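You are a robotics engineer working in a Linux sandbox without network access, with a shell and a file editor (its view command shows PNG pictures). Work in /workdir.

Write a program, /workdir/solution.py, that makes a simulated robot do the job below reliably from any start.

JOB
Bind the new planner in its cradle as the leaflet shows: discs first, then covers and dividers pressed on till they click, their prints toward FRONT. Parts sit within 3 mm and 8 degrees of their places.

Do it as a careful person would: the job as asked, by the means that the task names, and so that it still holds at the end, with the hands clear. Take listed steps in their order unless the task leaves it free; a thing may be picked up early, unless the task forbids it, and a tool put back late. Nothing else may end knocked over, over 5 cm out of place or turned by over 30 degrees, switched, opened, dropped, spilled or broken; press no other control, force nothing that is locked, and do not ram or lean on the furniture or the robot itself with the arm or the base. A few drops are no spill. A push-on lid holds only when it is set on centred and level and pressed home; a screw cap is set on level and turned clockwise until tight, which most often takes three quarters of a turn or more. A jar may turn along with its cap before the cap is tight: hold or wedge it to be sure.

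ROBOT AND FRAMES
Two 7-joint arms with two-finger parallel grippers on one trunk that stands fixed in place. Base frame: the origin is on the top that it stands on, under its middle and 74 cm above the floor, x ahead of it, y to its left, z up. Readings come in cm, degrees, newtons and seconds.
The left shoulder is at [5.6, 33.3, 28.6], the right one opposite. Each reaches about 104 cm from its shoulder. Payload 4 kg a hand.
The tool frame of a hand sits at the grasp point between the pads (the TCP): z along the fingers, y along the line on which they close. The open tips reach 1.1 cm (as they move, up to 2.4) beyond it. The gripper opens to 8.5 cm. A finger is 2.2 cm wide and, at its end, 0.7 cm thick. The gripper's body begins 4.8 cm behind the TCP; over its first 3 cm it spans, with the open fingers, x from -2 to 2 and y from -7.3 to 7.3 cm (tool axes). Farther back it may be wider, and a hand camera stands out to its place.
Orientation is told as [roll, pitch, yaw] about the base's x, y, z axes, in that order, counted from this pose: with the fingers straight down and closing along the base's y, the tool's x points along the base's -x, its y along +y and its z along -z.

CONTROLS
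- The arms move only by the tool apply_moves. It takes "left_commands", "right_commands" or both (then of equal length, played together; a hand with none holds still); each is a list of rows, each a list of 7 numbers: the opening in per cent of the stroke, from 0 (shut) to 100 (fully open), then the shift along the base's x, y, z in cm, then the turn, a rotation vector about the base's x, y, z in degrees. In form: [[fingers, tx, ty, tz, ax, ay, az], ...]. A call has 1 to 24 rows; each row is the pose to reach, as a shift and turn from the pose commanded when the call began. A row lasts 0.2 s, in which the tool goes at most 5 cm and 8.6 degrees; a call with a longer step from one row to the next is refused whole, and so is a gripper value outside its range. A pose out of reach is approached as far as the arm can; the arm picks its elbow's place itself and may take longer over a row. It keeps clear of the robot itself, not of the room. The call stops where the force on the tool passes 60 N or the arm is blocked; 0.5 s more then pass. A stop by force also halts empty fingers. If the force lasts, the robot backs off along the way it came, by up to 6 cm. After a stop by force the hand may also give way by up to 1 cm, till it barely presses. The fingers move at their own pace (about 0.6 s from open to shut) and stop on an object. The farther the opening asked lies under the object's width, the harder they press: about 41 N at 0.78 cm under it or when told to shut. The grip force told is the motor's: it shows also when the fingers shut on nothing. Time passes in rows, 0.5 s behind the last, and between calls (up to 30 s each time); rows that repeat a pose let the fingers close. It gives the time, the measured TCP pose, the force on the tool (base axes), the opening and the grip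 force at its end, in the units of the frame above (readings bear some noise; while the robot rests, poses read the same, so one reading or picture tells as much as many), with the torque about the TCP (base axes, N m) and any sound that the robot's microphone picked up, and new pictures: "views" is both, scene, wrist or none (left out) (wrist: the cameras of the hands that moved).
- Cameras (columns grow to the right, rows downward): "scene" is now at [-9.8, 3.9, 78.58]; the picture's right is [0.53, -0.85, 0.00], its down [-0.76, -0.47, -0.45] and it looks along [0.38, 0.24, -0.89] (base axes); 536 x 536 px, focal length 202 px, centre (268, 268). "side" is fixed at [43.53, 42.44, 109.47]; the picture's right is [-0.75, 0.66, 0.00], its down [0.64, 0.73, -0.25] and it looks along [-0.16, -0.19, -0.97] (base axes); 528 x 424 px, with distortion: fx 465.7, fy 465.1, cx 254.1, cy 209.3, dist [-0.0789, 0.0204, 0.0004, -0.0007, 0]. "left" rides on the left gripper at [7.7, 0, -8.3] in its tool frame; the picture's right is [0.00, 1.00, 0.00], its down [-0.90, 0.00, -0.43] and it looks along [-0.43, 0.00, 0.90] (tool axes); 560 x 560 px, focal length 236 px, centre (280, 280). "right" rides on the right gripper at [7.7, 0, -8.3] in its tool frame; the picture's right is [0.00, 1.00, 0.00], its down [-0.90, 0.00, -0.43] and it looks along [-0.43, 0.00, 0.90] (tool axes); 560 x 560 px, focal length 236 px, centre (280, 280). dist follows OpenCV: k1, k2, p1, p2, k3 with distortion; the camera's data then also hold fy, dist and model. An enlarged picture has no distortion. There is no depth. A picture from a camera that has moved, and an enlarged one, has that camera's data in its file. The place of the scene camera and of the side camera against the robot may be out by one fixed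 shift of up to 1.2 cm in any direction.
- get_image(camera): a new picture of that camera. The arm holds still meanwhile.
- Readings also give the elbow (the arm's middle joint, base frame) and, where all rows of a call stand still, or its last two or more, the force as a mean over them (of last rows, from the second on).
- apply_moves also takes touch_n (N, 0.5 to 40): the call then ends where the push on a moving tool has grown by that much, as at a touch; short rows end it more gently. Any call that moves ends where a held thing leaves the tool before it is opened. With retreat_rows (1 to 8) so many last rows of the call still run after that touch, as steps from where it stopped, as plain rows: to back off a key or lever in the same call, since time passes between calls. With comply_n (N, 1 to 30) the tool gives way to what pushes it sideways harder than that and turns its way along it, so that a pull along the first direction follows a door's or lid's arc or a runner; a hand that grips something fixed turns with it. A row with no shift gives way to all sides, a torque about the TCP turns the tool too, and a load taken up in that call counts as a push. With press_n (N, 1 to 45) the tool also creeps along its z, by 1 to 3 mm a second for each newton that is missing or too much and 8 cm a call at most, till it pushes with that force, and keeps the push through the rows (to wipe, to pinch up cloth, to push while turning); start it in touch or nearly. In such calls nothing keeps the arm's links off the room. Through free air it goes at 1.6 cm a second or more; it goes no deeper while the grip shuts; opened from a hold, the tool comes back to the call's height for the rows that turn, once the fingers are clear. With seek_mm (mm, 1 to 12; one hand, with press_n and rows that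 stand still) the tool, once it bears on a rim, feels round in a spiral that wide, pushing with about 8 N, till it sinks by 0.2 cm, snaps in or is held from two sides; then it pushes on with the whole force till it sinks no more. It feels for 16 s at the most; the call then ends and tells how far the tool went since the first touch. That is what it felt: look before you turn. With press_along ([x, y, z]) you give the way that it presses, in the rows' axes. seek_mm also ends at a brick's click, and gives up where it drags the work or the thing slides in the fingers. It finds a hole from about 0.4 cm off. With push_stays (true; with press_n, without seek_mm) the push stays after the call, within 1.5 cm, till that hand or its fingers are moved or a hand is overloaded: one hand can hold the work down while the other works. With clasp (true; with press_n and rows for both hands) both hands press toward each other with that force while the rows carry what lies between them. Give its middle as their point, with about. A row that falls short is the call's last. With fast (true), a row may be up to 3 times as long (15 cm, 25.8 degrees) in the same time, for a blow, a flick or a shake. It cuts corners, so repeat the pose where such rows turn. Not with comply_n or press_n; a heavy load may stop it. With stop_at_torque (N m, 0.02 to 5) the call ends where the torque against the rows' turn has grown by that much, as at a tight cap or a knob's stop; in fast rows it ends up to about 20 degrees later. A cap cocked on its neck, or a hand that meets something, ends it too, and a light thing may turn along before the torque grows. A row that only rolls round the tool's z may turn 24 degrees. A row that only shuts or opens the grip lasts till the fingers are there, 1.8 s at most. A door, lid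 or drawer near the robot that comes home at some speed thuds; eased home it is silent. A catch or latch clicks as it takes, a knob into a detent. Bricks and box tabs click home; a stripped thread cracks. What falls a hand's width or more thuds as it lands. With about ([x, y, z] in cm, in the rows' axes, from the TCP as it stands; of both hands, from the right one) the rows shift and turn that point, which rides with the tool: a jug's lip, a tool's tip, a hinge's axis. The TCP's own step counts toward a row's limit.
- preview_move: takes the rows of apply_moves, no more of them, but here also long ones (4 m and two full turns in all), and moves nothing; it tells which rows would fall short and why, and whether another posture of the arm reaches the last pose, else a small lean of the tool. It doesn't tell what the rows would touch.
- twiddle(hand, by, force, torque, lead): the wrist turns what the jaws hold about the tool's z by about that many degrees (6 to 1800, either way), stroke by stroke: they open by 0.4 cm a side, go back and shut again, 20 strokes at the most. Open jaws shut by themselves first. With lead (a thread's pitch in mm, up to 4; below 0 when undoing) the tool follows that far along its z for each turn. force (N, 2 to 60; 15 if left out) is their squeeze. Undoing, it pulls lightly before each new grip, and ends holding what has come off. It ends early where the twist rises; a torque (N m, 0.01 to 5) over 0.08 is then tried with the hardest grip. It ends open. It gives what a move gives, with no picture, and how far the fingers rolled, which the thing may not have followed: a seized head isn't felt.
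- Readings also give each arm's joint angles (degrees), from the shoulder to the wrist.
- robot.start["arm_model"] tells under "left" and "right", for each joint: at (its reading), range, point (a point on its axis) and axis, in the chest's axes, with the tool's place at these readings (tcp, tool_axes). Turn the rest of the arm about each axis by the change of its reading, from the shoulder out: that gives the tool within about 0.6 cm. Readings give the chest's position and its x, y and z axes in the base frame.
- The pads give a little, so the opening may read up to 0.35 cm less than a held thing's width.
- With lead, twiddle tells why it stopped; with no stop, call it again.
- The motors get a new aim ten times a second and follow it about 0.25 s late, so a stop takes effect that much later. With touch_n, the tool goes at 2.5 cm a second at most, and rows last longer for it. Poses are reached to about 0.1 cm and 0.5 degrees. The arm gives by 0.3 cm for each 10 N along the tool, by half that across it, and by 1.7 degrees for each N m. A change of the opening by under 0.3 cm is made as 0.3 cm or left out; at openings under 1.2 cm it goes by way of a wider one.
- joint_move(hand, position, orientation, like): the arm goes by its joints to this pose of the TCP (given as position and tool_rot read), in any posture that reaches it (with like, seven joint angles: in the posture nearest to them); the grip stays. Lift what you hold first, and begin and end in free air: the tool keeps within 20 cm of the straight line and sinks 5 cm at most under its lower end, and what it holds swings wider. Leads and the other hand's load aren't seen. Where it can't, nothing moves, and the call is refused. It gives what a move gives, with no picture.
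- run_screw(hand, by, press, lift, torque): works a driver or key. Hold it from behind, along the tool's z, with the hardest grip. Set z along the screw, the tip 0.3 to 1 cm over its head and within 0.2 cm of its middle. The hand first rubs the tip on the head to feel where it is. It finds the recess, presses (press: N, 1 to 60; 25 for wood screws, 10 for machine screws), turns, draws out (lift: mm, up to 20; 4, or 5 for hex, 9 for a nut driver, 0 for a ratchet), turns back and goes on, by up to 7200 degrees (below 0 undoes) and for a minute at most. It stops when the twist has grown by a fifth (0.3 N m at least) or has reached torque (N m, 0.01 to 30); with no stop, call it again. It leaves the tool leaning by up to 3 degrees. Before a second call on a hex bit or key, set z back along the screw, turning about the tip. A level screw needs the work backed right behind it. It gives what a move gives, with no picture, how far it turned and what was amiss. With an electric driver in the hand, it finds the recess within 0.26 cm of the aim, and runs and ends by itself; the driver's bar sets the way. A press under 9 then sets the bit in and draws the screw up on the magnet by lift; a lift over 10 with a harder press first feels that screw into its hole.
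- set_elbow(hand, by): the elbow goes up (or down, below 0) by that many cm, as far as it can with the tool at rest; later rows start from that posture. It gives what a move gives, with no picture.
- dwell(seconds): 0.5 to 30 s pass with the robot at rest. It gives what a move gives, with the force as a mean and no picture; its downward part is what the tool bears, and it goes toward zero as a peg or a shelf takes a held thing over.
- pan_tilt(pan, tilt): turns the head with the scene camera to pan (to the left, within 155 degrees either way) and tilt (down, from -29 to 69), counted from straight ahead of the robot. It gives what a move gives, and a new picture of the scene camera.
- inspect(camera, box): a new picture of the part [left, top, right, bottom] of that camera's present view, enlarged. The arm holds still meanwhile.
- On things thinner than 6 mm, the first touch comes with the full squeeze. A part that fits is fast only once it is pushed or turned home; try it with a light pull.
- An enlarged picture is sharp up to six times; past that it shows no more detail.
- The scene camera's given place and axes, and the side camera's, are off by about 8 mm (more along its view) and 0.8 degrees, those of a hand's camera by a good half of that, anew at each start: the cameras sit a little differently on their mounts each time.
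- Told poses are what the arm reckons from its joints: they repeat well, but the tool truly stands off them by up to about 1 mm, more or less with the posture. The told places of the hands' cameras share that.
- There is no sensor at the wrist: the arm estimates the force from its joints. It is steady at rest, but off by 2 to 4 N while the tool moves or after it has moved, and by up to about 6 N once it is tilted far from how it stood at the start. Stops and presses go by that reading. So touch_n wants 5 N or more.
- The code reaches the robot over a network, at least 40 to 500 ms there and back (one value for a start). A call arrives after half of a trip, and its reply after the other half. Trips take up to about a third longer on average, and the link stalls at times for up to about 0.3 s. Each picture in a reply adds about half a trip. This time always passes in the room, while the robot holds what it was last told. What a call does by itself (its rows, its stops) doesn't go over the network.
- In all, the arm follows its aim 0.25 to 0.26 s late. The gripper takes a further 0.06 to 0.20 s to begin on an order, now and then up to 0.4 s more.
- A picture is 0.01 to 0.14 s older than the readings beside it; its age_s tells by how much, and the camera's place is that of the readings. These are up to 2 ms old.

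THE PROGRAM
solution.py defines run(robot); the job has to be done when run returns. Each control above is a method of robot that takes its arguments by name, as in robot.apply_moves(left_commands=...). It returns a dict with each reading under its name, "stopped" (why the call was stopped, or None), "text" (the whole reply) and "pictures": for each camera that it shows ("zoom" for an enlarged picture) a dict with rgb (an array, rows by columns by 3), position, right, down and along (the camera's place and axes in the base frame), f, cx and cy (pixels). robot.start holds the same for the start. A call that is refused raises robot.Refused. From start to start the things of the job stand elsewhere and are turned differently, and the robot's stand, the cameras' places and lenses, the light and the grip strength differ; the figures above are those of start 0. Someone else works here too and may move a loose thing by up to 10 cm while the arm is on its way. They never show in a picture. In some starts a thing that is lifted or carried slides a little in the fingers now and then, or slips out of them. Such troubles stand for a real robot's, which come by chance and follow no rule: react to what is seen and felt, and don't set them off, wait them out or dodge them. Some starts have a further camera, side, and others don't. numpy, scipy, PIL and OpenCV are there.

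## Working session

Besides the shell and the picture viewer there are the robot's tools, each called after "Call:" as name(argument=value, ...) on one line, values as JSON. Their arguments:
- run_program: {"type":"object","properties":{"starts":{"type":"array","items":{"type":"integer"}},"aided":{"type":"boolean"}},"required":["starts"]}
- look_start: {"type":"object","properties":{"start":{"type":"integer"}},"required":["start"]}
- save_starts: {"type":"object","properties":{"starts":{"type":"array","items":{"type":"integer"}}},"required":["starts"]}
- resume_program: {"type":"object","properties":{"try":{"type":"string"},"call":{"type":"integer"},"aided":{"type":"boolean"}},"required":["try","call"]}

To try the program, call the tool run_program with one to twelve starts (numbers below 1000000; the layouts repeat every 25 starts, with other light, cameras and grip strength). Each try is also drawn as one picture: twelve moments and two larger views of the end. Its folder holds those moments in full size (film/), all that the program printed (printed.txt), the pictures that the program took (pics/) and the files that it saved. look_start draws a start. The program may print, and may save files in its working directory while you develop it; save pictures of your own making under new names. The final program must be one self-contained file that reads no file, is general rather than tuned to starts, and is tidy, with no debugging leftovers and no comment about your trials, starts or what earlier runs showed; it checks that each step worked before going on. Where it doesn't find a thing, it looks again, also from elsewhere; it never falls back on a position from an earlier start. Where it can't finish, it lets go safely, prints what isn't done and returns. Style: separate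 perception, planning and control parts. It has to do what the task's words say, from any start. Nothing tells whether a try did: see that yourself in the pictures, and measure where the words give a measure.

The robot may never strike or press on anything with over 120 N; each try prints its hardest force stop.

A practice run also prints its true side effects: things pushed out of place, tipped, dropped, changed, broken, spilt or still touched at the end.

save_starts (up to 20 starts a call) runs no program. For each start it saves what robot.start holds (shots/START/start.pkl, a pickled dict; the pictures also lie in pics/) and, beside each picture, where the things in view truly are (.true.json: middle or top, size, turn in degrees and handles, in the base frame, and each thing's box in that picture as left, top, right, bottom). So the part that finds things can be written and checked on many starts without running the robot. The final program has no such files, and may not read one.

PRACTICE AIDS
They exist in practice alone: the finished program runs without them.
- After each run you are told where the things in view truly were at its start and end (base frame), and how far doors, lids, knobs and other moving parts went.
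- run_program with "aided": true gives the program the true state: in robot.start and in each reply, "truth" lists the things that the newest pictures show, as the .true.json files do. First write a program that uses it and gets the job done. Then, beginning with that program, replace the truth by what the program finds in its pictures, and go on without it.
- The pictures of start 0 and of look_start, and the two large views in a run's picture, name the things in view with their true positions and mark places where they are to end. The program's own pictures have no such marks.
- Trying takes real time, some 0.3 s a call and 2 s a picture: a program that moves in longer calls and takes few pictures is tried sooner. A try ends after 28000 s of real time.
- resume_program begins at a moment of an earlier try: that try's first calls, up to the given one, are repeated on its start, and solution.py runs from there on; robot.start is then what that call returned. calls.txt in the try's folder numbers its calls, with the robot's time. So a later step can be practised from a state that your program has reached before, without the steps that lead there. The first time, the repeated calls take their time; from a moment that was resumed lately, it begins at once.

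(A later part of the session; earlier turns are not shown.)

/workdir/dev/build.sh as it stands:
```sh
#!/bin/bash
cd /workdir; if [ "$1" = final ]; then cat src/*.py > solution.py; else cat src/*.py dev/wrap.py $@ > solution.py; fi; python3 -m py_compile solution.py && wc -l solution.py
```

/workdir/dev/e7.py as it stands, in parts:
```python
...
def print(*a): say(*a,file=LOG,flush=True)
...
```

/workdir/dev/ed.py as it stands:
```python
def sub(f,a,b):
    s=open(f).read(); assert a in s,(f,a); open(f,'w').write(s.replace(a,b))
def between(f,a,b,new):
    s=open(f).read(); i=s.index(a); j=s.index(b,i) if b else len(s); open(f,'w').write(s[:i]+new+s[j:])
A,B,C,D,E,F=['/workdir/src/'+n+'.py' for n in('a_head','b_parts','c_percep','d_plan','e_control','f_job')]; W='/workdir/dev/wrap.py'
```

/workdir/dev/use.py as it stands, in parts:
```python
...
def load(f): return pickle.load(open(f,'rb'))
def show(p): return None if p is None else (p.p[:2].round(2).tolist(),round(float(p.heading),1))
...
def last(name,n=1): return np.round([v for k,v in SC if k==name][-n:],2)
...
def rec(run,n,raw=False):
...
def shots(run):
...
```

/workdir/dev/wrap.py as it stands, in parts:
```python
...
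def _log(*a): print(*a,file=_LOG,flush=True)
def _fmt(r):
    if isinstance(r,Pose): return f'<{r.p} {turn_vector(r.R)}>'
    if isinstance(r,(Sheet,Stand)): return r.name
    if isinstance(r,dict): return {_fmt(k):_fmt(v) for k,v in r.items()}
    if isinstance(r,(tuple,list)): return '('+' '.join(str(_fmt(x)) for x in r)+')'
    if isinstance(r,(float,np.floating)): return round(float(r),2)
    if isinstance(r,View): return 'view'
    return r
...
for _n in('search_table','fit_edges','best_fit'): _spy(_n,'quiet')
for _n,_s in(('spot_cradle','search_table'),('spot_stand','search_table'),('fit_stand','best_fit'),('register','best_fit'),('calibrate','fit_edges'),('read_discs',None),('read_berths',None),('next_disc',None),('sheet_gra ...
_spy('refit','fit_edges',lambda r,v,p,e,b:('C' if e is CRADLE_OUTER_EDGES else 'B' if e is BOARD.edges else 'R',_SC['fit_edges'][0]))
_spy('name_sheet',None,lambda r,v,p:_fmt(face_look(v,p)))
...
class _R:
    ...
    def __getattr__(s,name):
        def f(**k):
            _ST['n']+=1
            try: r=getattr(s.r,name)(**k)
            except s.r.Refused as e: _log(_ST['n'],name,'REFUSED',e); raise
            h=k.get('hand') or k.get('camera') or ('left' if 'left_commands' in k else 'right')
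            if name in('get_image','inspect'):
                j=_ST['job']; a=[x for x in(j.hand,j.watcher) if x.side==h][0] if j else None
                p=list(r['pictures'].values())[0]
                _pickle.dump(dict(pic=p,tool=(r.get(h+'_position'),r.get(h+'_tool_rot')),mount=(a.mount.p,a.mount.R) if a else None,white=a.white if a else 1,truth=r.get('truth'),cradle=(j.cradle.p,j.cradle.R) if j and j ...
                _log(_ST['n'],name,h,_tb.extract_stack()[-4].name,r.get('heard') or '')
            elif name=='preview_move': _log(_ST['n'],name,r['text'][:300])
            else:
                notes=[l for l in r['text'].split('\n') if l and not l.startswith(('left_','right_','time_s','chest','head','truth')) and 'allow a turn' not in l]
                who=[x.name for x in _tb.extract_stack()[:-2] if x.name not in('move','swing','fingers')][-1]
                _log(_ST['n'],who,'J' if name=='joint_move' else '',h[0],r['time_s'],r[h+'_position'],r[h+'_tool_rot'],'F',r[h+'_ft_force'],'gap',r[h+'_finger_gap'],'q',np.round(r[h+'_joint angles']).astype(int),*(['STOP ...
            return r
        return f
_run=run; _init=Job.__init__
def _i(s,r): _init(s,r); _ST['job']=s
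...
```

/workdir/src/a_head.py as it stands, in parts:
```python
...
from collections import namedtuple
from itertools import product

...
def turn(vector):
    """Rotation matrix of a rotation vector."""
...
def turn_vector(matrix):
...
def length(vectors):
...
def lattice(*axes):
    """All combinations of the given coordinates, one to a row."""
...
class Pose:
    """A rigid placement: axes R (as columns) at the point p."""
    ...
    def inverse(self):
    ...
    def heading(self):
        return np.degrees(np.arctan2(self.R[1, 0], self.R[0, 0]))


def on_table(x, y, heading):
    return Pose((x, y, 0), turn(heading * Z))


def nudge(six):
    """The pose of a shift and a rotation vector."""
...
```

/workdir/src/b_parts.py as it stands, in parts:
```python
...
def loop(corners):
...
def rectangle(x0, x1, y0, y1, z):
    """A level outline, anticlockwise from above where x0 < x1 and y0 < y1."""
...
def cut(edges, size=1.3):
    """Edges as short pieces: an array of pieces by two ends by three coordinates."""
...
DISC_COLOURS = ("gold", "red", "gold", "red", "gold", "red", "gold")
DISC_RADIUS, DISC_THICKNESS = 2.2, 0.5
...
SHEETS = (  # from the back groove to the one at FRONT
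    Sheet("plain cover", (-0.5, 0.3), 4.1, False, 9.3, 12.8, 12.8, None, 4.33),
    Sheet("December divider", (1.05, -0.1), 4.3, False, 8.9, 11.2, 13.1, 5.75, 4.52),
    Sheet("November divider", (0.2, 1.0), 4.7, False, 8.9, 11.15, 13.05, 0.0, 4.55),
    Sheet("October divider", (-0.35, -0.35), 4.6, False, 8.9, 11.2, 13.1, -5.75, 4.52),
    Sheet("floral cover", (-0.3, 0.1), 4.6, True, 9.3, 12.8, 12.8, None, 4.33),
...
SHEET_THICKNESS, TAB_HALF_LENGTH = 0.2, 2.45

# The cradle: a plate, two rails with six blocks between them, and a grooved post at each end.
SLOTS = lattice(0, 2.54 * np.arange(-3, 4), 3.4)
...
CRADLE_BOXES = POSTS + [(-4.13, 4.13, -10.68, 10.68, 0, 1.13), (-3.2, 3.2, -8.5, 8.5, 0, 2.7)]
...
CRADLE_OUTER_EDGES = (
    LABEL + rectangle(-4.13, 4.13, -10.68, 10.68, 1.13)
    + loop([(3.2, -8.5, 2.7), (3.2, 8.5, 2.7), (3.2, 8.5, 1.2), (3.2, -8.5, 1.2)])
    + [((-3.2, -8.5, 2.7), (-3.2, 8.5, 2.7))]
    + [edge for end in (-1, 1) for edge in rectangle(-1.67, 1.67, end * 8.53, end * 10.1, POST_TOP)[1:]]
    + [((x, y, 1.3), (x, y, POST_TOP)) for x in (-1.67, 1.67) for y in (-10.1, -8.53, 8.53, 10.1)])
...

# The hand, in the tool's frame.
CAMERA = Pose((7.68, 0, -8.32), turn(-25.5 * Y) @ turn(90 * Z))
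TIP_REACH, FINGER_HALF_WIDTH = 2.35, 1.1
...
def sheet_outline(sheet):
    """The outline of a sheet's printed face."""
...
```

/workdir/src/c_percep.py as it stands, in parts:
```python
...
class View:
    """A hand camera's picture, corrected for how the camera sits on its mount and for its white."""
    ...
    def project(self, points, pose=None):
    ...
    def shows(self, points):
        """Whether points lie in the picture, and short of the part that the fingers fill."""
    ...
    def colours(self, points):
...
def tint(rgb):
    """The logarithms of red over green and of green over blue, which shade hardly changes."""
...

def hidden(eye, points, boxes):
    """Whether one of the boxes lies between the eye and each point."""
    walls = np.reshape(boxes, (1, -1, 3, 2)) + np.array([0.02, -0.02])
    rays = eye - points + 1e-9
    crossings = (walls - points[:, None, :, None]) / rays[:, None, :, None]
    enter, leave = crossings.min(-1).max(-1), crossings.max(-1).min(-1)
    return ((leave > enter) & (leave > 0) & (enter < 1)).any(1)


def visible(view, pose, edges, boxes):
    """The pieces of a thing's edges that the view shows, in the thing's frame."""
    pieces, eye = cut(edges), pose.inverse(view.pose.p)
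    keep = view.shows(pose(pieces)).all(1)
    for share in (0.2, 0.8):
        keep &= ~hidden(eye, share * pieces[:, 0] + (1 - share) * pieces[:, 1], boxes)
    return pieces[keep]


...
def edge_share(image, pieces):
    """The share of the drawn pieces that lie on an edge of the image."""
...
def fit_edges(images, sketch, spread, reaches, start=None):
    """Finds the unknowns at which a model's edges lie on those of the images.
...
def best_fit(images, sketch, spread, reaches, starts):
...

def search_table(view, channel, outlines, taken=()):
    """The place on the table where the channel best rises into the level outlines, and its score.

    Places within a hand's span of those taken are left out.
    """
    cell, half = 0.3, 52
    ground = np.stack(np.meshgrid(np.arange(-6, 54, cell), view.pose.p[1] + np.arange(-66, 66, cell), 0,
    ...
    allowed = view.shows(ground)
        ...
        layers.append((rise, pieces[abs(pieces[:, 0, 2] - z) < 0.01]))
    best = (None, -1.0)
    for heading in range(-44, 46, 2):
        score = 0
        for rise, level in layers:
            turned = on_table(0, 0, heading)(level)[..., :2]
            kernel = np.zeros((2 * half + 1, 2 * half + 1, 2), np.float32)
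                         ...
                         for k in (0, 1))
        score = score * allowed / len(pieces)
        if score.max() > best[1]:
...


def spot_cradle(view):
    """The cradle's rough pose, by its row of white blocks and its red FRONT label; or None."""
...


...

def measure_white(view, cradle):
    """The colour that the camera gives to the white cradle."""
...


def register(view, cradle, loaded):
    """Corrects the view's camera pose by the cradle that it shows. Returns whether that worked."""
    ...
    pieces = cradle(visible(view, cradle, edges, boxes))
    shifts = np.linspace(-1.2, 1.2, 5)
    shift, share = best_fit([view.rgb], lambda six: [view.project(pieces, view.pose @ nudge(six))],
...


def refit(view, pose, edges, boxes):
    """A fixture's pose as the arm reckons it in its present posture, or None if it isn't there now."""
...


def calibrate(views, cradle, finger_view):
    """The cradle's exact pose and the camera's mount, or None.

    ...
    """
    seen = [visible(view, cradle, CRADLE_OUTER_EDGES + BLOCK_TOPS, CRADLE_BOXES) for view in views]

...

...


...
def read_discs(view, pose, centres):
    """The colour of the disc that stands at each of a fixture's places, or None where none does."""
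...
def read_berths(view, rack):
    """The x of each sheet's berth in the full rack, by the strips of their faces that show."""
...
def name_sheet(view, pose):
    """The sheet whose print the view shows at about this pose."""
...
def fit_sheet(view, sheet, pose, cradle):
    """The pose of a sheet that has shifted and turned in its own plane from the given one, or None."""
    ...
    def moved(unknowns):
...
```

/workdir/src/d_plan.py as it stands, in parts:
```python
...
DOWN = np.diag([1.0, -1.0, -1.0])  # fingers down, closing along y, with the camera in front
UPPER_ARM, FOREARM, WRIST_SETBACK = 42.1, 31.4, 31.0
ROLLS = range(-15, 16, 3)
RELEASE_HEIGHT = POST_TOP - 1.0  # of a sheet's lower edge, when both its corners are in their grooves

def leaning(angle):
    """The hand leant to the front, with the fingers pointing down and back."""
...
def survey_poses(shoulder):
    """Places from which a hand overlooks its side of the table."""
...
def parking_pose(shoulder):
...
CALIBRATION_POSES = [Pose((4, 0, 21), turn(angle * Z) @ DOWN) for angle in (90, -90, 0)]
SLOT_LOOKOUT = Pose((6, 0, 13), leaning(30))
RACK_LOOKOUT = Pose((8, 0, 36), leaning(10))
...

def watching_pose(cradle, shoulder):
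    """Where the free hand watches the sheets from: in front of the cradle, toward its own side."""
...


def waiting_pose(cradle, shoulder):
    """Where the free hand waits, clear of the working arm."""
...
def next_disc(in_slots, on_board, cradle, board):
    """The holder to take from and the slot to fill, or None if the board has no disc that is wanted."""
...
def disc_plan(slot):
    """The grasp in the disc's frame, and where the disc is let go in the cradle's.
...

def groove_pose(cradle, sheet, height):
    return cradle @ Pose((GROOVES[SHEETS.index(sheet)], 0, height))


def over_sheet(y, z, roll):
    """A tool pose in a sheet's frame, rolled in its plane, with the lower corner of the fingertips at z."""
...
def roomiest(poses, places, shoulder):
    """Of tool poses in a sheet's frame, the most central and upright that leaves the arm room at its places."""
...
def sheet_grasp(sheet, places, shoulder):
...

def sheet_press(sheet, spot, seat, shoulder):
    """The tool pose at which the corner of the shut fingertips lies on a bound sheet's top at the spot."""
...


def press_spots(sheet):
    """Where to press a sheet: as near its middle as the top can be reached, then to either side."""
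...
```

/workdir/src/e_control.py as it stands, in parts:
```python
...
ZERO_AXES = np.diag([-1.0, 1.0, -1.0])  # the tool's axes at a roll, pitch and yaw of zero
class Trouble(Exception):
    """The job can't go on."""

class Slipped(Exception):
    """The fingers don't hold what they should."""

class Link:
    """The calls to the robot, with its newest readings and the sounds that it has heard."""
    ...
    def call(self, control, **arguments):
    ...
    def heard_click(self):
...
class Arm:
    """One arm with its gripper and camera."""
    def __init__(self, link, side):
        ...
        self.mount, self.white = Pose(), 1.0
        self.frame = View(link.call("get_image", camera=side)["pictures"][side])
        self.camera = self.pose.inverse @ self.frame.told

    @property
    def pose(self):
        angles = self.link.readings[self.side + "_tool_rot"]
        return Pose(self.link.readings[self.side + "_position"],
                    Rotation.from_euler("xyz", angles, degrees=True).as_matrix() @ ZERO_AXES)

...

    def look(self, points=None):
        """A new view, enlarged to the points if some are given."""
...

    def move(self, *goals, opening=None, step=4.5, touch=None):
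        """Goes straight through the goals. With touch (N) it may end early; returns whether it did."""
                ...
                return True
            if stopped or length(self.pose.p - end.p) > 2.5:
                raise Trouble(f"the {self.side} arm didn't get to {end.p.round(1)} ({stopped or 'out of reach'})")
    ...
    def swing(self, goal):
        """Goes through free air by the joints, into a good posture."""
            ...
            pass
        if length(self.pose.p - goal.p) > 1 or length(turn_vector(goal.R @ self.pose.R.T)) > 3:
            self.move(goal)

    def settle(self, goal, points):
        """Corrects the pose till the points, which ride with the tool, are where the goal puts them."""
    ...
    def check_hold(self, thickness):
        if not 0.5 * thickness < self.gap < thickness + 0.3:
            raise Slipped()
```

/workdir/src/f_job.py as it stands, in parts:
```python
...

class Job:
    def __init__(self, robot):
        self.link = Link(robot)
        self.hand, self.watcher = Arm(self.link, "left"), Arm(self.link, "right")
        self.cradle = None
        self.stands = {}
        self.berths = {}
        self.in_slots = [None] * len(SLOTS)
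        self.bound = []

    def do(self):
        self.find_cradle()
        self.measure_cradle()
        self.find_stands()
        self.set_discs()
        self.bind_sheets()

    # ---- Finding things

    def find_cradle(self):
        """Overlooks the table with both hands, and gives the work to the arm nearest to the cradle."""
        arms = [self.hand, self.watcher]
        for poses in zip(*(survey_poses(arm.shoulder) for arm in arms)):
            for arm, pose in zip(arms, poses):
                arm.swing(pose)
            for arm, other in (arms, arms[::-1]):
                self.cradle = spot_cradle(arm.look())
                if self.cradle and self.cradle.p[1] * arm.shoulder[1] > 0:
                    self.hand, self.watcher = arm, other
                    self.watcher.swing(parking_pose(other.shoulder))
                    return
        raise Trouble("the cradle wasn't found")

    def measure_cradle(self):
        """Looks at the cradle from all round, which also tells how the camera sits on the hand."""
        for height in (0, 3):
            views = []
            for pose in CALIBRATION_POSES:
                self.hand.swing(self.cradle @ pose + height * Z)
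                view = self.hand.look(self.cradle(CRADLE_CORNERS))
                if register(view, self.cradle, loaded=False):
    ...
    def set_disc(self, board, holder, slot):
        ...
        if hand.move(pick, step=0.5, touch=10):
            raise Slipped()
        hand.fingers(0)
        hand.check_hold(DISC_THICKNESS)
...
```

```bash
cd /workdir; cp -r src /tmp/src_bak1; cat > /tmp/e.py <<'E'
exec(open('/workdir/dev/ed.py').read())
between(B,'# The cradle: a plate','# The hand, in','''# marks: level outlines by which a fixture is spotted, each with the quality that is stronger inside it.
# edges: those by which it is measured. boxes: the bodies that may hide them.
Fixture = namedtuple("Fixture", "name corners marks edges boxes")

# The cradle: a plate with the FRONT label, two rails with six blocks between them, and a grooved post at each end.
SLOTS = lattice(0, 2.54 * np.arange(-3, 4), 3.4)
GROOVES = 0.635 * np.arange(-2, 3)
POST_TOP = 7.2
POSTS = [(-1.67, 1.67, -10.1, -8.53, 0, POST_TOP), (-1.67, 1.67, 8.53, 10.1, 0, POST_TOP)]
CRADLE_BODY = POSTS + [(-4.13, 4.13, -10.68, 10.68, 0, 1.13), (-3.2, 3.2, -8.5, 8.5, 0, 2.7)]
LABEL = rectangle(3.29, 4.16, -2.98, 2.98, 1.26)
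PLATE = rectangle(-4.13, 4.13, -10.68, 10.68, 1.13)
BLOCK_TOPS = [edge for y in 2.54 * np.arange(-2.5, 3) for edge in rectangle(-2.25, 2.25, y - 0.845, y + 0.845, 2.72)]
CRADLE = Fixture(
    "cradle", lattice((-4.3, 4.3), (-10.8, 10.8), (0, POST_TOP)), [("red", 3 * LABEL), ("light", PLATE[:3])],
    LABEL + PLATE + loop([(3.2, -8.5, 2.7), (3.2, 8.5, 2.7), (3.2, 8.5, 1.2), (3.2, -8.5, 1.2)])
    + [((-3.2, -8.5, 2.7), (-3.2, 8.5, 2.7))]
    + [edge for end in (-1, 1) for edge in rectangle(-1.67, 1.67, end * 8.53, end * 10.1, POST_TOP)[1:]]
    + [((x, y, 1.3), (x, y, POST_TOP)) for x in (-1.67, 1.67) for y in (-10.1, -8.53, 8.53, 10.1)],
    CRADLE_BODY + [(-1.5, 1.5, -9.3, 9.3, 0, 17.5), (-2.2, 2.2, -8, 8, 0, 4.5)])
EMPTY_CRADLE = CRADLE._replace(marks=CRADLE.marks + [("light", BLOCK_TOPS)], edges=CRADLE.edges + BLOCK_TOPS,
                               boxes=CRADLE_BODY)

# The two wooden stands: a board with a holder for each disc, and a rack with a berth for each sheet.
STAND_FLOOR = 0.8
HOLDERS = np.vstack([lattice(4.1, (6.75, 2.25, -2.25, -6.75), 3.0), lattice(-3.9, (4.5, 0, -4.5), 3.0)])
BOARD_RIM = rectangle(-8, 8, -10, 10, STAND_FLOOR)
BOARD = Fixture("disc board", lattice((-8, 8), (-10, 10), (0, 5.2)), [("wooden", BOARD_RIM)],
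                BOARD_RIM + rectangle(-8, 8, -10, 10, 0), [(-8, 8, -10, 10, 0, STAND_FLOOR)])
BERTHS = 4.2 * np.arange(-2, 3)
RACK_RIM = rectangle(-10.5, 10.5, -10.5, 10.5, STAND_FLOOR)[:3]
RACK_RAILS = [edge for x in BERTHS for y in (-7, 5.75)
              for edge in rectangle(x + 0.26, min(x + 3.94, 9.9), y, y + 1.25, 3.4)]
RACK = Fixture("cover rack", lattice((-10.5, 10.5), (-10.5, 10.5), (0, 14)), [("wooden", RACK_RIM)],
               RACK_RIM + rectangle(-10.5, 10.5, -10.5, 10.5, 0) + RACK_RAILS,
               [(-10.5, 10.5, -10.5, 10.5, 0, STAND_FLOOR)] + [(x - 0.3, x + 0.2, -9.3, 9.3, 0, 13) for x in BERTHS])

''')
sub(C,'''def hidden(eye''','''QUALITIES = {"light": lightness, "red": lambda rgb: tint(rgb)[..., 0],
             "wooden": lambda rgb: np.minimum(tint(rgb).sum(-1), 0.35)}


def hidden(eye''')
sub(C,'''def visible(view, pose, edges, boxes):
    """The pieces of a thing's edges that the view shows, in the thing's frame."""
    pieces, eye = cut(edges), pose''','''def visible(view, fixture, pose):
    """The pieces of a fixture's edges that the view shows, in the fixture's frame."""
    pieces, eye = cut(fixture.edges), pose''')
sub(C,'(1 - share) * pieces[:, 1], boxes)','(1 - share) * pieces[:, 1], fixture.boxes)')
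between(C,'def search_table','    best = (None, -1.0)','''def search_table(view, marks, taken):
    """The place on the table that best shows the marks, at least a hand's span from those taken; and its score."""
    cell, half = 0.3, 52
    ground = np.stack(np.meshgrid(np.arange(0, 54, cell), view.pose.p[1] + np.arange(-66, 66, cell), 0,
                                  indexing="ij"), -1)[:, :, 0]
    allowed = view.shows(ground)
    for point in taken:
        allowed &= length(ground - point) > 14
    layers = []
    for quality, outlines in marks:
        pieces = cut(outlines)
        level = ground + pieces[0, 0, 2] * Z
        plan = QUALITIES[quality](cv2.GaussianBlur(view.colours(level), (0, 0), 0.5))
        rise = np.stack(np.gradient(plan), -1) * view.shows(level)[..., None]
        layers.append((cv2.GaussianBlur(rise / (length(rise)[..., None] + 0.04), (0, 0), 0.6), pieces))
''')
sub(C,'''        for rise, level in layers:
            turned = on_table(0, 0, heading)(level)''','''        for rise, pieces in layers:
            turned = on_table(0, 0, heading)(pieces)''')
sub(C,'score * allowed / len(pieces)','score * allowed / sum(len(pieces) for _, pieces in layers)')
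between(C,'def spot_cradle','def measure_white','''def spot(view, fixture, taken=()):
    """A fixture's rough pose, or None."""
    pose, score = search_table(view, fixture.marks, taken)
    return pose if score > 0.3 else None


def fit_fixture(view, fixture, pose):
    """A fixture's exact pose, or None if it isn't near the given one."""
    pieces = visible(view, fixture, pose)
    shifts = np.linspace(-1.6, 1.6, 5)
    shift, _ = best_fit([view.rgb], lambda six: [view.project((pose @ nudge(six))(pieces))],
                        (2, 2, 0.1, 0.1, 0.1, 4), (8, 8, 5, 3, 3), lattice(shifts, shifts, 0, 0, 0, 0))
    lengthwise = abs(pieces[:, 1, 1] - pieces[:, 0, 1]) > 0.01
    shares = [edge_share(view.rgb, view.project((pose @ nudge(shift))(pieces[way])))
              for way in (lengthwise, ~lengthwise)]
    return pose @ on_table(*shift[[0, 1, 5]]) if min(shares) > 0.45 else None


def refit(view, fixture, pose):
    """A fixture's pose as the arm reckons it in its present posture, or None if it has been moved."""
    pieces = visible(view, fixture, pose)
    shift, share = fit_edges([view.rgb], lambda six: [view.project((pose @ nudge(six))(pieces))],
                             (0.3, 0.3, 0.1, 0.1, 0.1, 0.6), (8, 6, 4, 3, 3))
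    return pose @ on_table(*shift[[0, 1, 5]]) if share > 0.5 else None


''')
between(C,'def register','    shifts = np.linspace(-1.2','''def register(view, fixture, pose):
    """Corrects the view's camera pose by a fixture that it shows. Returns whether that worked."""
    pieces = pose(visible(view, fixture, pose))
''')
s=open(C).read(); i=s.rindex('def refit'); j=s.index('def calibrate'); open(C,'w').write(s[:i]+s[j:])
sub(C,'visible(view, cradle, CRADLE_OUTER_EDGES + BLOCK_TOPS, CRADLE_BOXES)','visible(view, EMPTY_CRADLE, cradle)')

between(D,'SLOT_LOOKOUT =','def watching_pose','''LOOKOUTS = {CRADLE.name: Pose((6, 0, 13), leaning(30)), BOARD.name: Pose((5, 8, 22), leaning(15)),
            RACK.name: Pose((8, 0, 36), leaning(10))}


''')
between(D,'def sheet_press','def press_spots','''def sheet_press(sheet, y, seat, shoulder):
    """The tool pose, leant a little to the front, that puts a corner of the shut fingertips on a sheet's top."""
    lean = Pose(sheet.height * Z, turn(PRESS_LEAN * Y)) @ Pose(-sheet.height * Z)
    poses = [lean @ over_sheet(y + FINGER_HALF_WIDTH * np.sign(roll), sheet.height, roll) for roll in ROLLS if roll]
    return seat @ roomiest(poses, [seat + -1.5 * Z], shoulder)


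''')
sub(D,'ROLLS = range(-15, 16, 3)','ROLLS, PRESS_LEAN = range(-15, 16, 3), 9')

between(E,'class Slipped','class Link','''class Mishap(Exception):
    """A step has gone wrong and may be tried again."""


''')
between(E,'''        self.frame = View(''','''    def move(self''','''        self.offsets = []
        self.frame = self.look()

    @property
    def reading(self):
        angles = self.link.readings[self.side + "_tool_rot"]
        return Pose(self.link.readings[self.side + "_position"],
                    Rotation.from_euler("xyz", angles, degrees=True).as_matrix() @ ZERO_AXES)

    @property
    def pose(self):
        """The tool's pose: its reading, less the reading's offset against the told place of the camera."""
        offset = nudge(np.median(self.offsets, 0))
        return Pose(self.reading.p + offset.p, offset.R @ self.reading.R)

    @property
    def gap(self):
        return self.link.readings[self.side + "_finger_gap"]

    def look(self, points=None):
        """A new view, enlarged to the points if some are given."""
        if points is None:
            picture = self.link.call("get_image", camera=self.side)["pictures"][self.side]
        else:
            pixels = self.frame.project(points, self.pose @ CAMERA @ self.mount)
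            side = int(min(np.ptp(pixels, axis=0).max() + 24, *self.frame.size))
            corner = np.clip((pixels.min(0) + pixels.max(0) - side) / 2, 0, self.frame.size - side).astype(int)
            box = np.append(corner, corner + side).tolist()
            picture = self.link.call("inspect", camera=self.side, box=box)["pictures"]["zoom"]
        view = View(picture, self.mount, self.white)
        tool = view.told @ CAMERA.inverse
        self.offsets.append([*(tool.p - self.reading.p), *turn_vector(tool.R @ self.reading.R.T)])
        return view

''')
sub(E,'''                raise Slipped()
            if stopped and touch''','''                raise Mishap("it slipped out of the fingers")
            if stopped and touch''')
sub(E,'if stopped or length(self.pose.p - end.p) > 2.5:','if stopped or not self.pose.is_near(end, 2.5, 15):')
sub(E,'if length(self.pose.p - goal.p) > 1 or length(turn_vector(goal.R @ self.pose.R.T)) > 3:','if not self.pose.is_near(goal, 1, 3):')
sub(E,'''thickness + 0.3:
            raise Slipped()''','''thickness + 0.3:
            raise Mishap("the fingers don't hold it")''')
sub(A,'''self.R[0, 0]))

''','''self.R[0, 0]))

    def is_near(self, other, distance, angle):
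        return length(self.p - other.p) < distance and length(turn_vector(self.R @ other.R.T)) < angle

''')

between(F,'class Job:',None,'''class Job:
    def __init__(self, robot):
        self.link = Link(robot)
        self.hand, self.watcher = Arm(self.link, "left"), Arm(self.link, "right")
        self.places = {}
        self.berths = {}
        self.way_back = []
        self.in_slots = [None] * len(SLOTS)
        self.bound = []

    @property
    def cradle(self):
        return self.places[CRADLE.name]

    def do(self):
        self.get_ready()
        self.set_discs()
        self.bind_sheets()

    def undone(self):
        discs = [f"{colour} disc {slot + 1}" for slot, colour in enumerate(DISC_COLOURS)
                 if self.in_slots[slot] != colour]
        return discs + [sheet.name for sheet in SHEETS if sheet not in self.bound]

    # ---- Finding things

    def choose_hand(self):
        """Overlooks the table with both hands, and gives the work to the arm nearest to the cradle."""
        arms = [self.hand, self.watcher]
        for poses in zip(*(survey_poses(arm.shoulder) for arm in arms)):
            for arm, pose in zip(arms, poses):
                arm.swing(pose)
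            for arm, other in (arms, arms[::-1]):
                cradle = self.places[CRADLE.name] = spot(arm.look(), EMPTY_CRADLE)
                if cradle and cradle.p[1] * arm.shoulder[1] > 0:
                    self.hand, self.watcher = arm, other
                    self.watcher.swing(parking_pose(other.shoulder))
                    return
        raise Trouble("the cradle wasn't found")

    def get_ready(self):
        """Looks at the cradle from all round, which also tells how the camera sits on the hand."""
        for height in (0, 3, 1.5):
            self.choose_hand()
            views = []
            for pose in CALIBRATION_POSES:
                self.hand.swing(self.cradle @ pose + height * Z)
                views.append(self.hand.look(self.cradle(CRADLE.corners)))
            fingers = self.hand.look(self.hand.pose(lattice((-1.5, 1.5), (-5.2, 5.2), (-2, 1.5))))
            result = (all(register(view, EMPTY_CRADLE, self.cradle) for view in views)
                      and calibrate(views, self.cradle, fingers))
            if result:
                self.hand.white = measure_white(views[-1], self.cradle)
                self.places[CRADLE.name], self.hand.mount = result
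                return
        raise Trouble("the cradle couldn't be measured")

    def guesses(self, fixture):
        """Rough poses of a fixture: where it was last seen, and then where it is spotted from above."""
        if fixture.name in self.places:
            yield self.places[fixture.name]
        for lookout in survey_poses(self.hand.shoulder):
            self.hand.rise(CLEAR_HEIGHT)
            self.hand.swing(lookout)
            self.hand.fingers(100)
            view = self.hand.look()
            taken = [pose.p for name, pose in self.places.items() if name != fixture.name]
            for _ in range(2):
                pose = spot(view, fixture, taken)
                if pose:
                    yield pose
                    taken.append(pose.p)

    def measure(self, fixture):
        """Goes to look at a fixture, wherever it is now. Returns its pose and the view."""
        for guess in self.guesses(fixture):
            self.hand.go(guess @ LOOKOUTS[fixture.name])
            view = self.hand.look(guess(fixture.corners))
            pose = fit_fixture(view, fixture, guess)
            if pose:
                self.places[fixture.name] = pose
                return pose, view
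        raise Trouble(f"the {fixture.name} wasn't found")

    def check(self, fixture):
        """Takes a last look at a fixture from where the hand is. Returns its pose."""
        pose = self.places[fixture.name]
        pose = refit(self.hand.look(pose(fixture.corners)), fixture, pose)
        if not pose:
            raise Mishap(f"the {fixture.name} isn't where it was")
        self.places[fixture.name] = pose
        return pose

    # ---- Taking and letting go

    def take(self, pick, lift, thickness):
        """Goes down to the pose and grips; the lift is what will bring the thing clear of its neighbours."""
        if self.hand.move(pick, step=0.5, touch=10):
            raise Mishap("something is in the fingers' way")
        self.way_back = [pick + lift * Z, pick]
        self.hand.fingers(0)
        self.hand.check_hold(thickness)

    def let_go(self):
        """Puts what the fingers hold back where it came from, and lifts the hand clear."""
        hand = self.hand
        if self.way_back and hand.holds:
            above, pick = self.way_back
            with suppress(Mishap):
                hand.rise(above.p[2] + 2)
                hand.move(above + 2 * Z)
                hand.move(pick, step=0.5, touch=8)
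        self.way_back = []
        hand.fingers(max(hand.opening, 20))
        hand.move(hand.pose + 5 * Z)

    def finish(self):
        for step in (self.let_go, self.watcher.park, self.hand.park):
            with suppress(Trouble, Mishap, self.link.robot.Refused):
                step()

    # ---- The discs

    def set_discs(self):
        for _ in range(4 * len(SLOTS)):
            cradle, view = self.measure(CRADLE)
            self.in_slots = read_discs(view, cradle, SLOTS)
            if tuple(self.in_slots) == DISC_COLOURS:
                return
            board, view = self.measure(BOARD)
            choice = next_disc(self.in_slots, read_discs(view, board, HOLDERS), cradle, board)
            if choice is None:
                break
            try:
                self.set_disc(board, *choice)
            except Mishap:
                self.let_go()
        raise Trouble("a disc is missing")

    def set_disc(self, board, holder, slot):
        hand = self.hand
        grasp, release = disc_plan(slot)
        hand.move(board @ Pose(HOLDERS[holder]) @ grasp + 4 * Z, opening=22)
        disc = self.check(BOARD) @ Pose(HOLDERS[holder])
        self.take(disc @ grasp, DISC_LIFT, DISC_THICKNESS)
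        hand.move(*[pose @ grasp for pose in disc_route(disc, self.cradle, slot)])
        place = self.check(CRADLE) @ release @ grasp
        hand.move(place + 3 * Z)
        hand.check_hold(DISC_THICKNESS)
        hand.move(place, step=0.5, touch=8)
        hand.fingers(15)
        back = hand.pose @ Pose(-3 * Z)
        hand.move(back, back + 5 * Z, step=2.5)

    # ---- The covers and dividers

    def bind_sheets(self):
        self.hand.move(self.cradle @ Pose((8, 0, 34), DOWN))
        self.watcher.swing(waiting_pose(self.cradle, self.watcher.shoulder))
        for sheet in SHEETS:
            for _ in range(4):
                try:
                    self.insert_sheet(sheet, self.take_sheet(sheet))
                    break
                except Mishap:
                    self.let_go()
            else:
                raise Trouble(f"the {sheet.name} couldn't be taken")
            self.press_sheet(sheet)
            self.bound.append(sheet)

    def take_sheet(self, sheet):
        hand = self.hand
        self.watcher.move(waiting_pose(self.cradle, self.watcher.shoulder))
        rack, view = self.measure(RACK)
        self.berths = self.berths or read_berths(view, rack)
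        berth = Pose((self.berths[sheet], 0, STAND_FLOOR))
        grasp = sheet_grasp(sheet, [rack @ berth, groove_pose(self.cradle, sheet, RELEASE_HEIGHT)], hand.shoulder)
        hand.move(rack @ berth @ grasp + 4 * Z, opening=40)
        pick = self.check(RACK) @ berth @ grasp
        self.take(pick, SHEET_LIFT, SHEET_THICKNESS)
        hand.move(pick + SHEET_LIFT * Z, self.cradle @ Pose((5, 0, STAND_FLOOR + SHEET_LIFT)) @ grasp)
        hand.move(self.cradle @ Pose((4, 0, POST_TOP + 2.5)) @ grasp,
                  groove_pose(self.cradle, sheet, POST_TOP + 2.5) @ grasp, step=2.5)
        return grasp

    def watch_sheet(self, sheet, expected):
        """The pose of a sheet over the cradle, as the free hand sees it."""
        lookout = watching_pose(self.cradle, self.watcher.shoulder)
        for shift in ((0, 0, 0), (3, 0, 2), (0, 0, -3)):
            if not self.watcher.pose.is_near(lookout + shift, 0.5, 2):
                self.watcher.move(lookout + shift)
            view = self.watcher.look(np.vstack([self.cradle(CRADLE.corners), expected(sheet_outline(sheet))[:, 0]]))
            if register(view, CRADLE, self.cradle):
                view.rgb /= measure_white(view, self.cradle)
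                pose = fit_sheet(view, sheet, expected, self.cradle)
                if pose and name_sheet(view, pose) is sheet:
                    return pose
        raise Trouble(f"the {sheet.name} isn't seen over the cradle with its print toward FRONT")

    def measure_grasp(self, sheet, grasp):
        self.hand.check_hold(SHEET_THICKNESS)
        return self.watch_sheet(sheet, self.hand.pose @ grasp.inverse).inverse @ self.hand.pose

    def insert_sheet(self, sheet, grasp):
        hand = self.hand
        corners = lattice(0, (-sheet.half_length, sheet.half_length), 0)
        self.link.sounds.clear()
        for offset in (0, 0, 0.08, -0.08, 0.15, -0.15):
            groove = groove_pose(self.check(CRADLE), sheet, 0) @ Pose(offset * X)
            grasp = self.measure_grasp(sheet, grasp)
            hand.settle((groove + (POST_TOP + 0.4) * Z) @ grasp, grasp.inverse(corners))
            hand.move((groove + RELEASE_HEIGHT * Z) @ grasp, step=0.3, touch=6)
            grasp = self.measure_grasp(sheet, grasp)
            heights = (hand.pose @ grasp.inverse)(corners)[:, 2]
            if heights.max() < POST_TOP - 0.6 and np.ptp(heights) < 0.5:
                hand.fingers(20)
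                return
            hand.move(hand.pose + (POST_TOP + 1.5 - heights.min()) * Z, step=1.5)
        raise Trouble(f"the {sheet.name} doesn't go into its grooves")

    def press_sheet(self, sheet):
        hand = self.hand
        seat = groove_pose(self.cradle, sheet, sheet.seat)
        hand.move(hand.pose + 2 * Z, hand.pose + (2, 0, 2.5))
        self.watch_sheet(sheet, seat)
        for y, force in zip(press_spots(sheet), (20, 30, 40, 40, 40)):
            press = sheet_press(sheet, y, seat, hand.shoulder)
            hand.move(press + 1.5 * Z, opening=0)
            hand.move(press + (-0.5 - 0.05 * force) * Z, step=0.3, touch=force)
            hand.move(press + 1.5 * Z)
            if self.link.heard_click():
                break
        else:
            raise Trouble(f"the {sheet.name} didn't click")
        self.watch_sheet(sheet, seat)
        hand.move(press + (4, 0, 8))


def run(robot):
    job = Job(robot)
    try:
        job.do()
    except (Trouble, Mishap, robot.Refused) as reason:
        print(f"Stopped, since {reason}. Not done: {', '.join(job.undone())}.")
    job.finish()
''')
sub(A,'from itertools','from contextlib import suppress\nfrom itertools')
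sub(D,'RELEASE_HEIGHT =','DISC_LIFT, SHEET_LIFT = 5.3, 15.5\nCLEAR_HEIGHT = 26.0  # of the empty hand, over all that stands on the table\nRELEASE_HEIGHT =')
sub(D,'def groove_pose','''def disc_route(disc, cradle, slot):
    """A disc's way from where it stands to the front of its slot, round the posts."""
    height = HOLDERS[0, 2] + DISC_LIFT
    return [disc + DISC_LIFT * Z, cradle @ Pose((7.5, np.clip(cradle.inverse(disc.p)[1], -15, 15), height)),
            cradle @ Pose((6, SLOTS[slot, 1], height))]


def groove_pose''')
sub(E,'''    def look(self''','''    @property
    def holds(self):
        return self.opening == 0 and self.gap > 0.1

    def look(self''')
sub(E,'''    def settle(self''','''    def go(self, goal):
        """Goes straight to the goal, or by the joints where that takes a large turn."""
        (self.move if self.pose.is_near(goal, np.inf, 60) else self.swing)(goal)

    def rise(self, height):
        """Goes up to at least this height, and a little forward, away from the shoulder."""
        climb = height - self.pose.p[2]
        if climb > 0.5:
            self.move(self.pose + climb * Z)

    def park(self):
        self.rise(CLEAR_HEIGHT)
        self.swing(parking_pose(self.shoulder))

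    def settle(self''')
sub(E,'this height, and a little forward, away from the shoulder.','this height.')
sub(W,"('spot_cradle','search_table'),('spot_stand','search_table'),('fit_stand','best_fit')","('spot','search_table'),('fit_fixture','best_fit')")
sub(W,"lambda r,v,p,e,b:('C' if e is CRADLE_OUTER_EDGES else 'B' if e is BOARD.edges else 'R',","lambda r,v,f,p:(f.name,len(visible(v,f,p)),")
sub(W,'(Sheet,Stand)','(Sheet,Fixture)')
sub(W,"if j and j.cradle else None","if j and j.places.get('cradle') else None"); sub(W,'j.stands.items()','j.places.items()')
sub(W,'_run=run;','''for _E in (Trouble,Mishap):
    def _ei(s,*a): Exception.__init__(s,*a); _log('  !!',type(s).__name__,*a,[x.name for x in _tb.extract_stack()[-4:-1]])
    _E.__init__=_ei
_run=run;''')
E
python3 /tmp/e.py; dev/build.sh; cat > /tmp/a.py <<'E'
exec(open('/workdir/dev/use.py').read())
for s in (0,1,6,8,13,16):
    d=f'runs/010_start{s}/'
    for f in ('survey_o','survey_w'):
        v=View(load(d+f+'.pkl')); t=time.time()
        print(s,f,*[(show(p),round(float(sc),2)) for fx in (EMPTY_CRADLE,CRADLE) for p,sc in [search_table(v,fx.marks,())]],round(time.time()-t,1))
run='013_start1'
for n,h,c,t in shots(run):
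    v=rec(run,n) if n>14 else None
    if c=='check_stand' and t.p[2]>12: print(show(refit(v,RACK,v.stands['cover rack'])),show(v.stands['cover rack']),last('fit_edges'),len(visible(v,RACK,v.stands['cover rack'])))
    if c=='measure_stand' and t.p[2]>30: print(show(fit_fixture(v,RACK,v.stands['cover rack'])),last('edge_share',2))
    if c=='check_cradle': t=time.time(); print(show(fit_fixture(v,CRADLE,v.cradle)),last('edge_share',2),round(time.time()-t,1),show(refit(v,CRADLE,v.cradle)))
E
python3 /tmp/a.py
```

```text
1056 solution.py
0 survey_o (([18.0, 22.82], 0.0), 0.36) (([18.3, 22.52], -2.0), 0.42) 1.5
0 survey_w (([18.3, 23.4], -2.0), 0.52) (([18.3, 23.7], -2.0), 0.52) 1.4
1 survey_o (([19.2, 8.69], 0.0), 0.18) (([19.2, 8.99], 0.0), 0.27) 1.4
1 survey_w (([18.3, 32.6], 2.0), 0.52) (([18.3, 32.6], 0.0), 0.49) 1.4
6 survey_o (([9.6, -15.84], 6.0), 0.23) (([9.6, -16.44], 6.0), 0.42) 1.4
6 survey_w (([17.4, -32.11], 0.0), 0.49) (([17.4, -32.41], 0.0), 0.48) 1.4
8 survey_o (([20.1, 9.59], 8.0), 0.2) (([20.4, 10.19], 0.0), 0.29) 1.4
8 survey_w (([18.0, 33.38], -2.0), 0.44) (([18.0, 33.08], 0.0), 0.45) 1.5
13 survey_o (([15.6, -8.4], -2.0), 0.24) (([15.6, -8.7], -2.0), 0.38) 1.5
13 survey_w (([17.7, -32.05], -2.0), 0.49) (([12.0, -3.25], 26.0), 0.49) 1.5
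16 survey_o (([12.6, -18.0], 26.0), 0.26) (([12.6, -18.0], 26.0), 0.44) 1.4
16 survey_w (([18.0, -26.94], 2.0), 0.57) (([18.0, -27.24], 2.0), 0.56) 1.4
([18.13, 32.94], 0.5) [0.89 0.9 ] 0.1 ([18.13, 32.94], 0.5)
([18.14, 32.92], 0.5) [0.88 0.88] 0.1 ([18.14, 32.92], 0.5)
([18.1, 32.91], 0.5) [0.88 0.89] 0.1 ([18.11, 32.91], 0.5)
([18.15, 32.9], 0.5) [0.91 0.94] 0.1 ([18.15, 32.9], 0.5)
([18.11, 32.92], 0.5) [0.87 0.94] 0.1 ([18.12, 32.92], 0.5)
([18.13, 32.9], 0.5) [0.89 0.94] 0.1 ([18.13, 32.9], 0.5)
([18.14, 32.89], 0.4) [0.89 0.93] 0.1 ([18.14, 32.89], 0.5)
([18.11, 32.88], 0.5) [0.87 0.93] 0.1 ([18.11, 32.88], 0.5)
([21.9, 63.39], 31.0) [0.96 0.9 ]
([21.79, 63.37], 31.0) ([21.9, 63.39], 31.0) [0.96] 34
([18.04, 33.56], 0.3) [0.92 0.68] 0.1 ([18.05, 32.78], 0.2)
```

```bash
cd /workdir; cat > /tmp/e.py <<'E'
exec(open('/workdir/dev/ed.py').read())
between(C,'def spot(','def fit_fixture','''def spot(views, fixture, taken=()):
    """A fixture's rough pose by the view that shows it best, or None."""
    pose, score = max((search_table(view, fixture.marks, taken) for view in views), key=lambda found: found[1])
    return pose if score > 0.3 else None


''')
sub(F,'spot(view, fixture, taken)','spot([view], fixture, taken)')
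between(F,'    def choose_hand','    def guesses','''    def get_ready(self):
        """Overlooks the table with both hands, and gives the work to the arm nearest to the cradle."""
        arms = [self.hand, self.watcher]
        for lookouts in zip(*(survey_poses(arm.shoulder) for arm in arms)):
            for arm, lookout in zip(arms, lookouts):
                arm.swing(lookout)
            cradle = spot([arm.look() for arm in arms], EMPTY_CRADLE)
            if cradle:
                self.hand, self.watcher = sorted(arms, key=lambda arm: length(arm.shoulder - cradle.p))
                self.watcher.park()
                if self.calibrate_on(cradle):
                    return
        raise Trouble("the cradle wasn't found")

    def calibrate_on(self, cradle):
        """Measures the cradle from all round, which also tells how the camera sits. Returns whether that worked."""
        hand, views = self.hand, []
        for pose in CALIBRATION_POSES:
            hand.swing(cradle @ pose)
            views.append(hand.look(cradle(CRADLE.corners)))
        fingers = hand.look(hand.pose(lattice((-1.5, 1.5), (-5.2, 5.2), (-2, 1.5))))
        result = all(register(view, EMPTY_CRADLE, cradle) for view in views) and calibrate(views, cradle, fingers)
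        if result:
            hand.white = measure_white(views[-1], cradle)
            self.places[CRADLE.name], hand.mount = result
        return bool(result)

''')
E
python3 /tmp/e.py; dev/build.sh
```

```text
1052 solution.py
```

Call:
run_program(starts=[1], aided=true)

```text
start 1: the program ran to its end; ended at 384 s after 263 calls; force stops 0; side effects: none; picture: runs/015_start1/film.png
truly, at the start (base frame, cm): binding cradle middle [18.0, 33.0, 3.6], turned 90.0 degrees; gold binding disc middle [24.9, 9.2, 3.0], turned -171.0 degrees; red binding disc middle [26.9, -4.2, 3.0], turned -171.0 degrees; gold binding disc middle [17.3, 5.7, 3.0], turned -171.0 degrees; red binding disc middle [18.0, 1.3, 3.0], turned -171.0 degrees; gold binding disc middle [26.2, 0.3, 3.0], turned -171.0 degrees; red binding disc middle [25.6, 4.7, 3.0], turned -171.0 degrees; gold binding disc middle [18.7, -3.1, 3.0], turned -171.0 degrees; plain cover middle [25.5, 65.7, 7.2], turned 121.0 degrees; december divider middle [18.2, 61.4, 7.4], turned 121.0 degrees; november divider middle [28.8, 67.6, 7.3], turned 121.0 degrees; october divider middle [14.3, 59.1, 7.4], turned 121.0 degrees; floral cover middle [21.9, 63.5, 7.2], turned 121.0 degrees; disc board middle [21.9, 1.9, 1.0], turned 99.0 degrees; cover rack middle [21.7, 63.4, 1.7], turned 121.0 degrees
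truly, at the end (base frame, cm): binding cradle middle [18.0, 33.0, 3.6], turned 90.0 degrees; gold binding disc middle [18.1, 25.4, 3.4], turned 0.0 degrees; red binding disc middle [18.1, 38.1, 3.4], turned 180.0 degrees; gold binding disc middle [18.1, 30.4, 3.4], turned -180.0 degrees; red binding disc middle [18.0, 33.0, 3.4], turned 180.0 degrees; gold binding disc middle [18.0, 40.6, 3.4], turned 0.0 degrees; red binding disc middle [17.8, 27.9, 3.4], turned 0.0 degrees; gold binding disc middle [18.0, 35.5, 3.4], turned 180.0 degrees; plain cover middle [16.8, 33.0, 10.7], turned 90.0 degrees; december divider middle [17.4, 33.0, 11.1], turned 90.0 degrees; november divider middle [18.0, 33.0, 11.1], turned 90.0 degrees; october divider middle [18.6, 33.0, 11.1], turned 90.0 degrees; floral cover middle [19.2, 33.0, 10.7], turned 90.0 degrees
```

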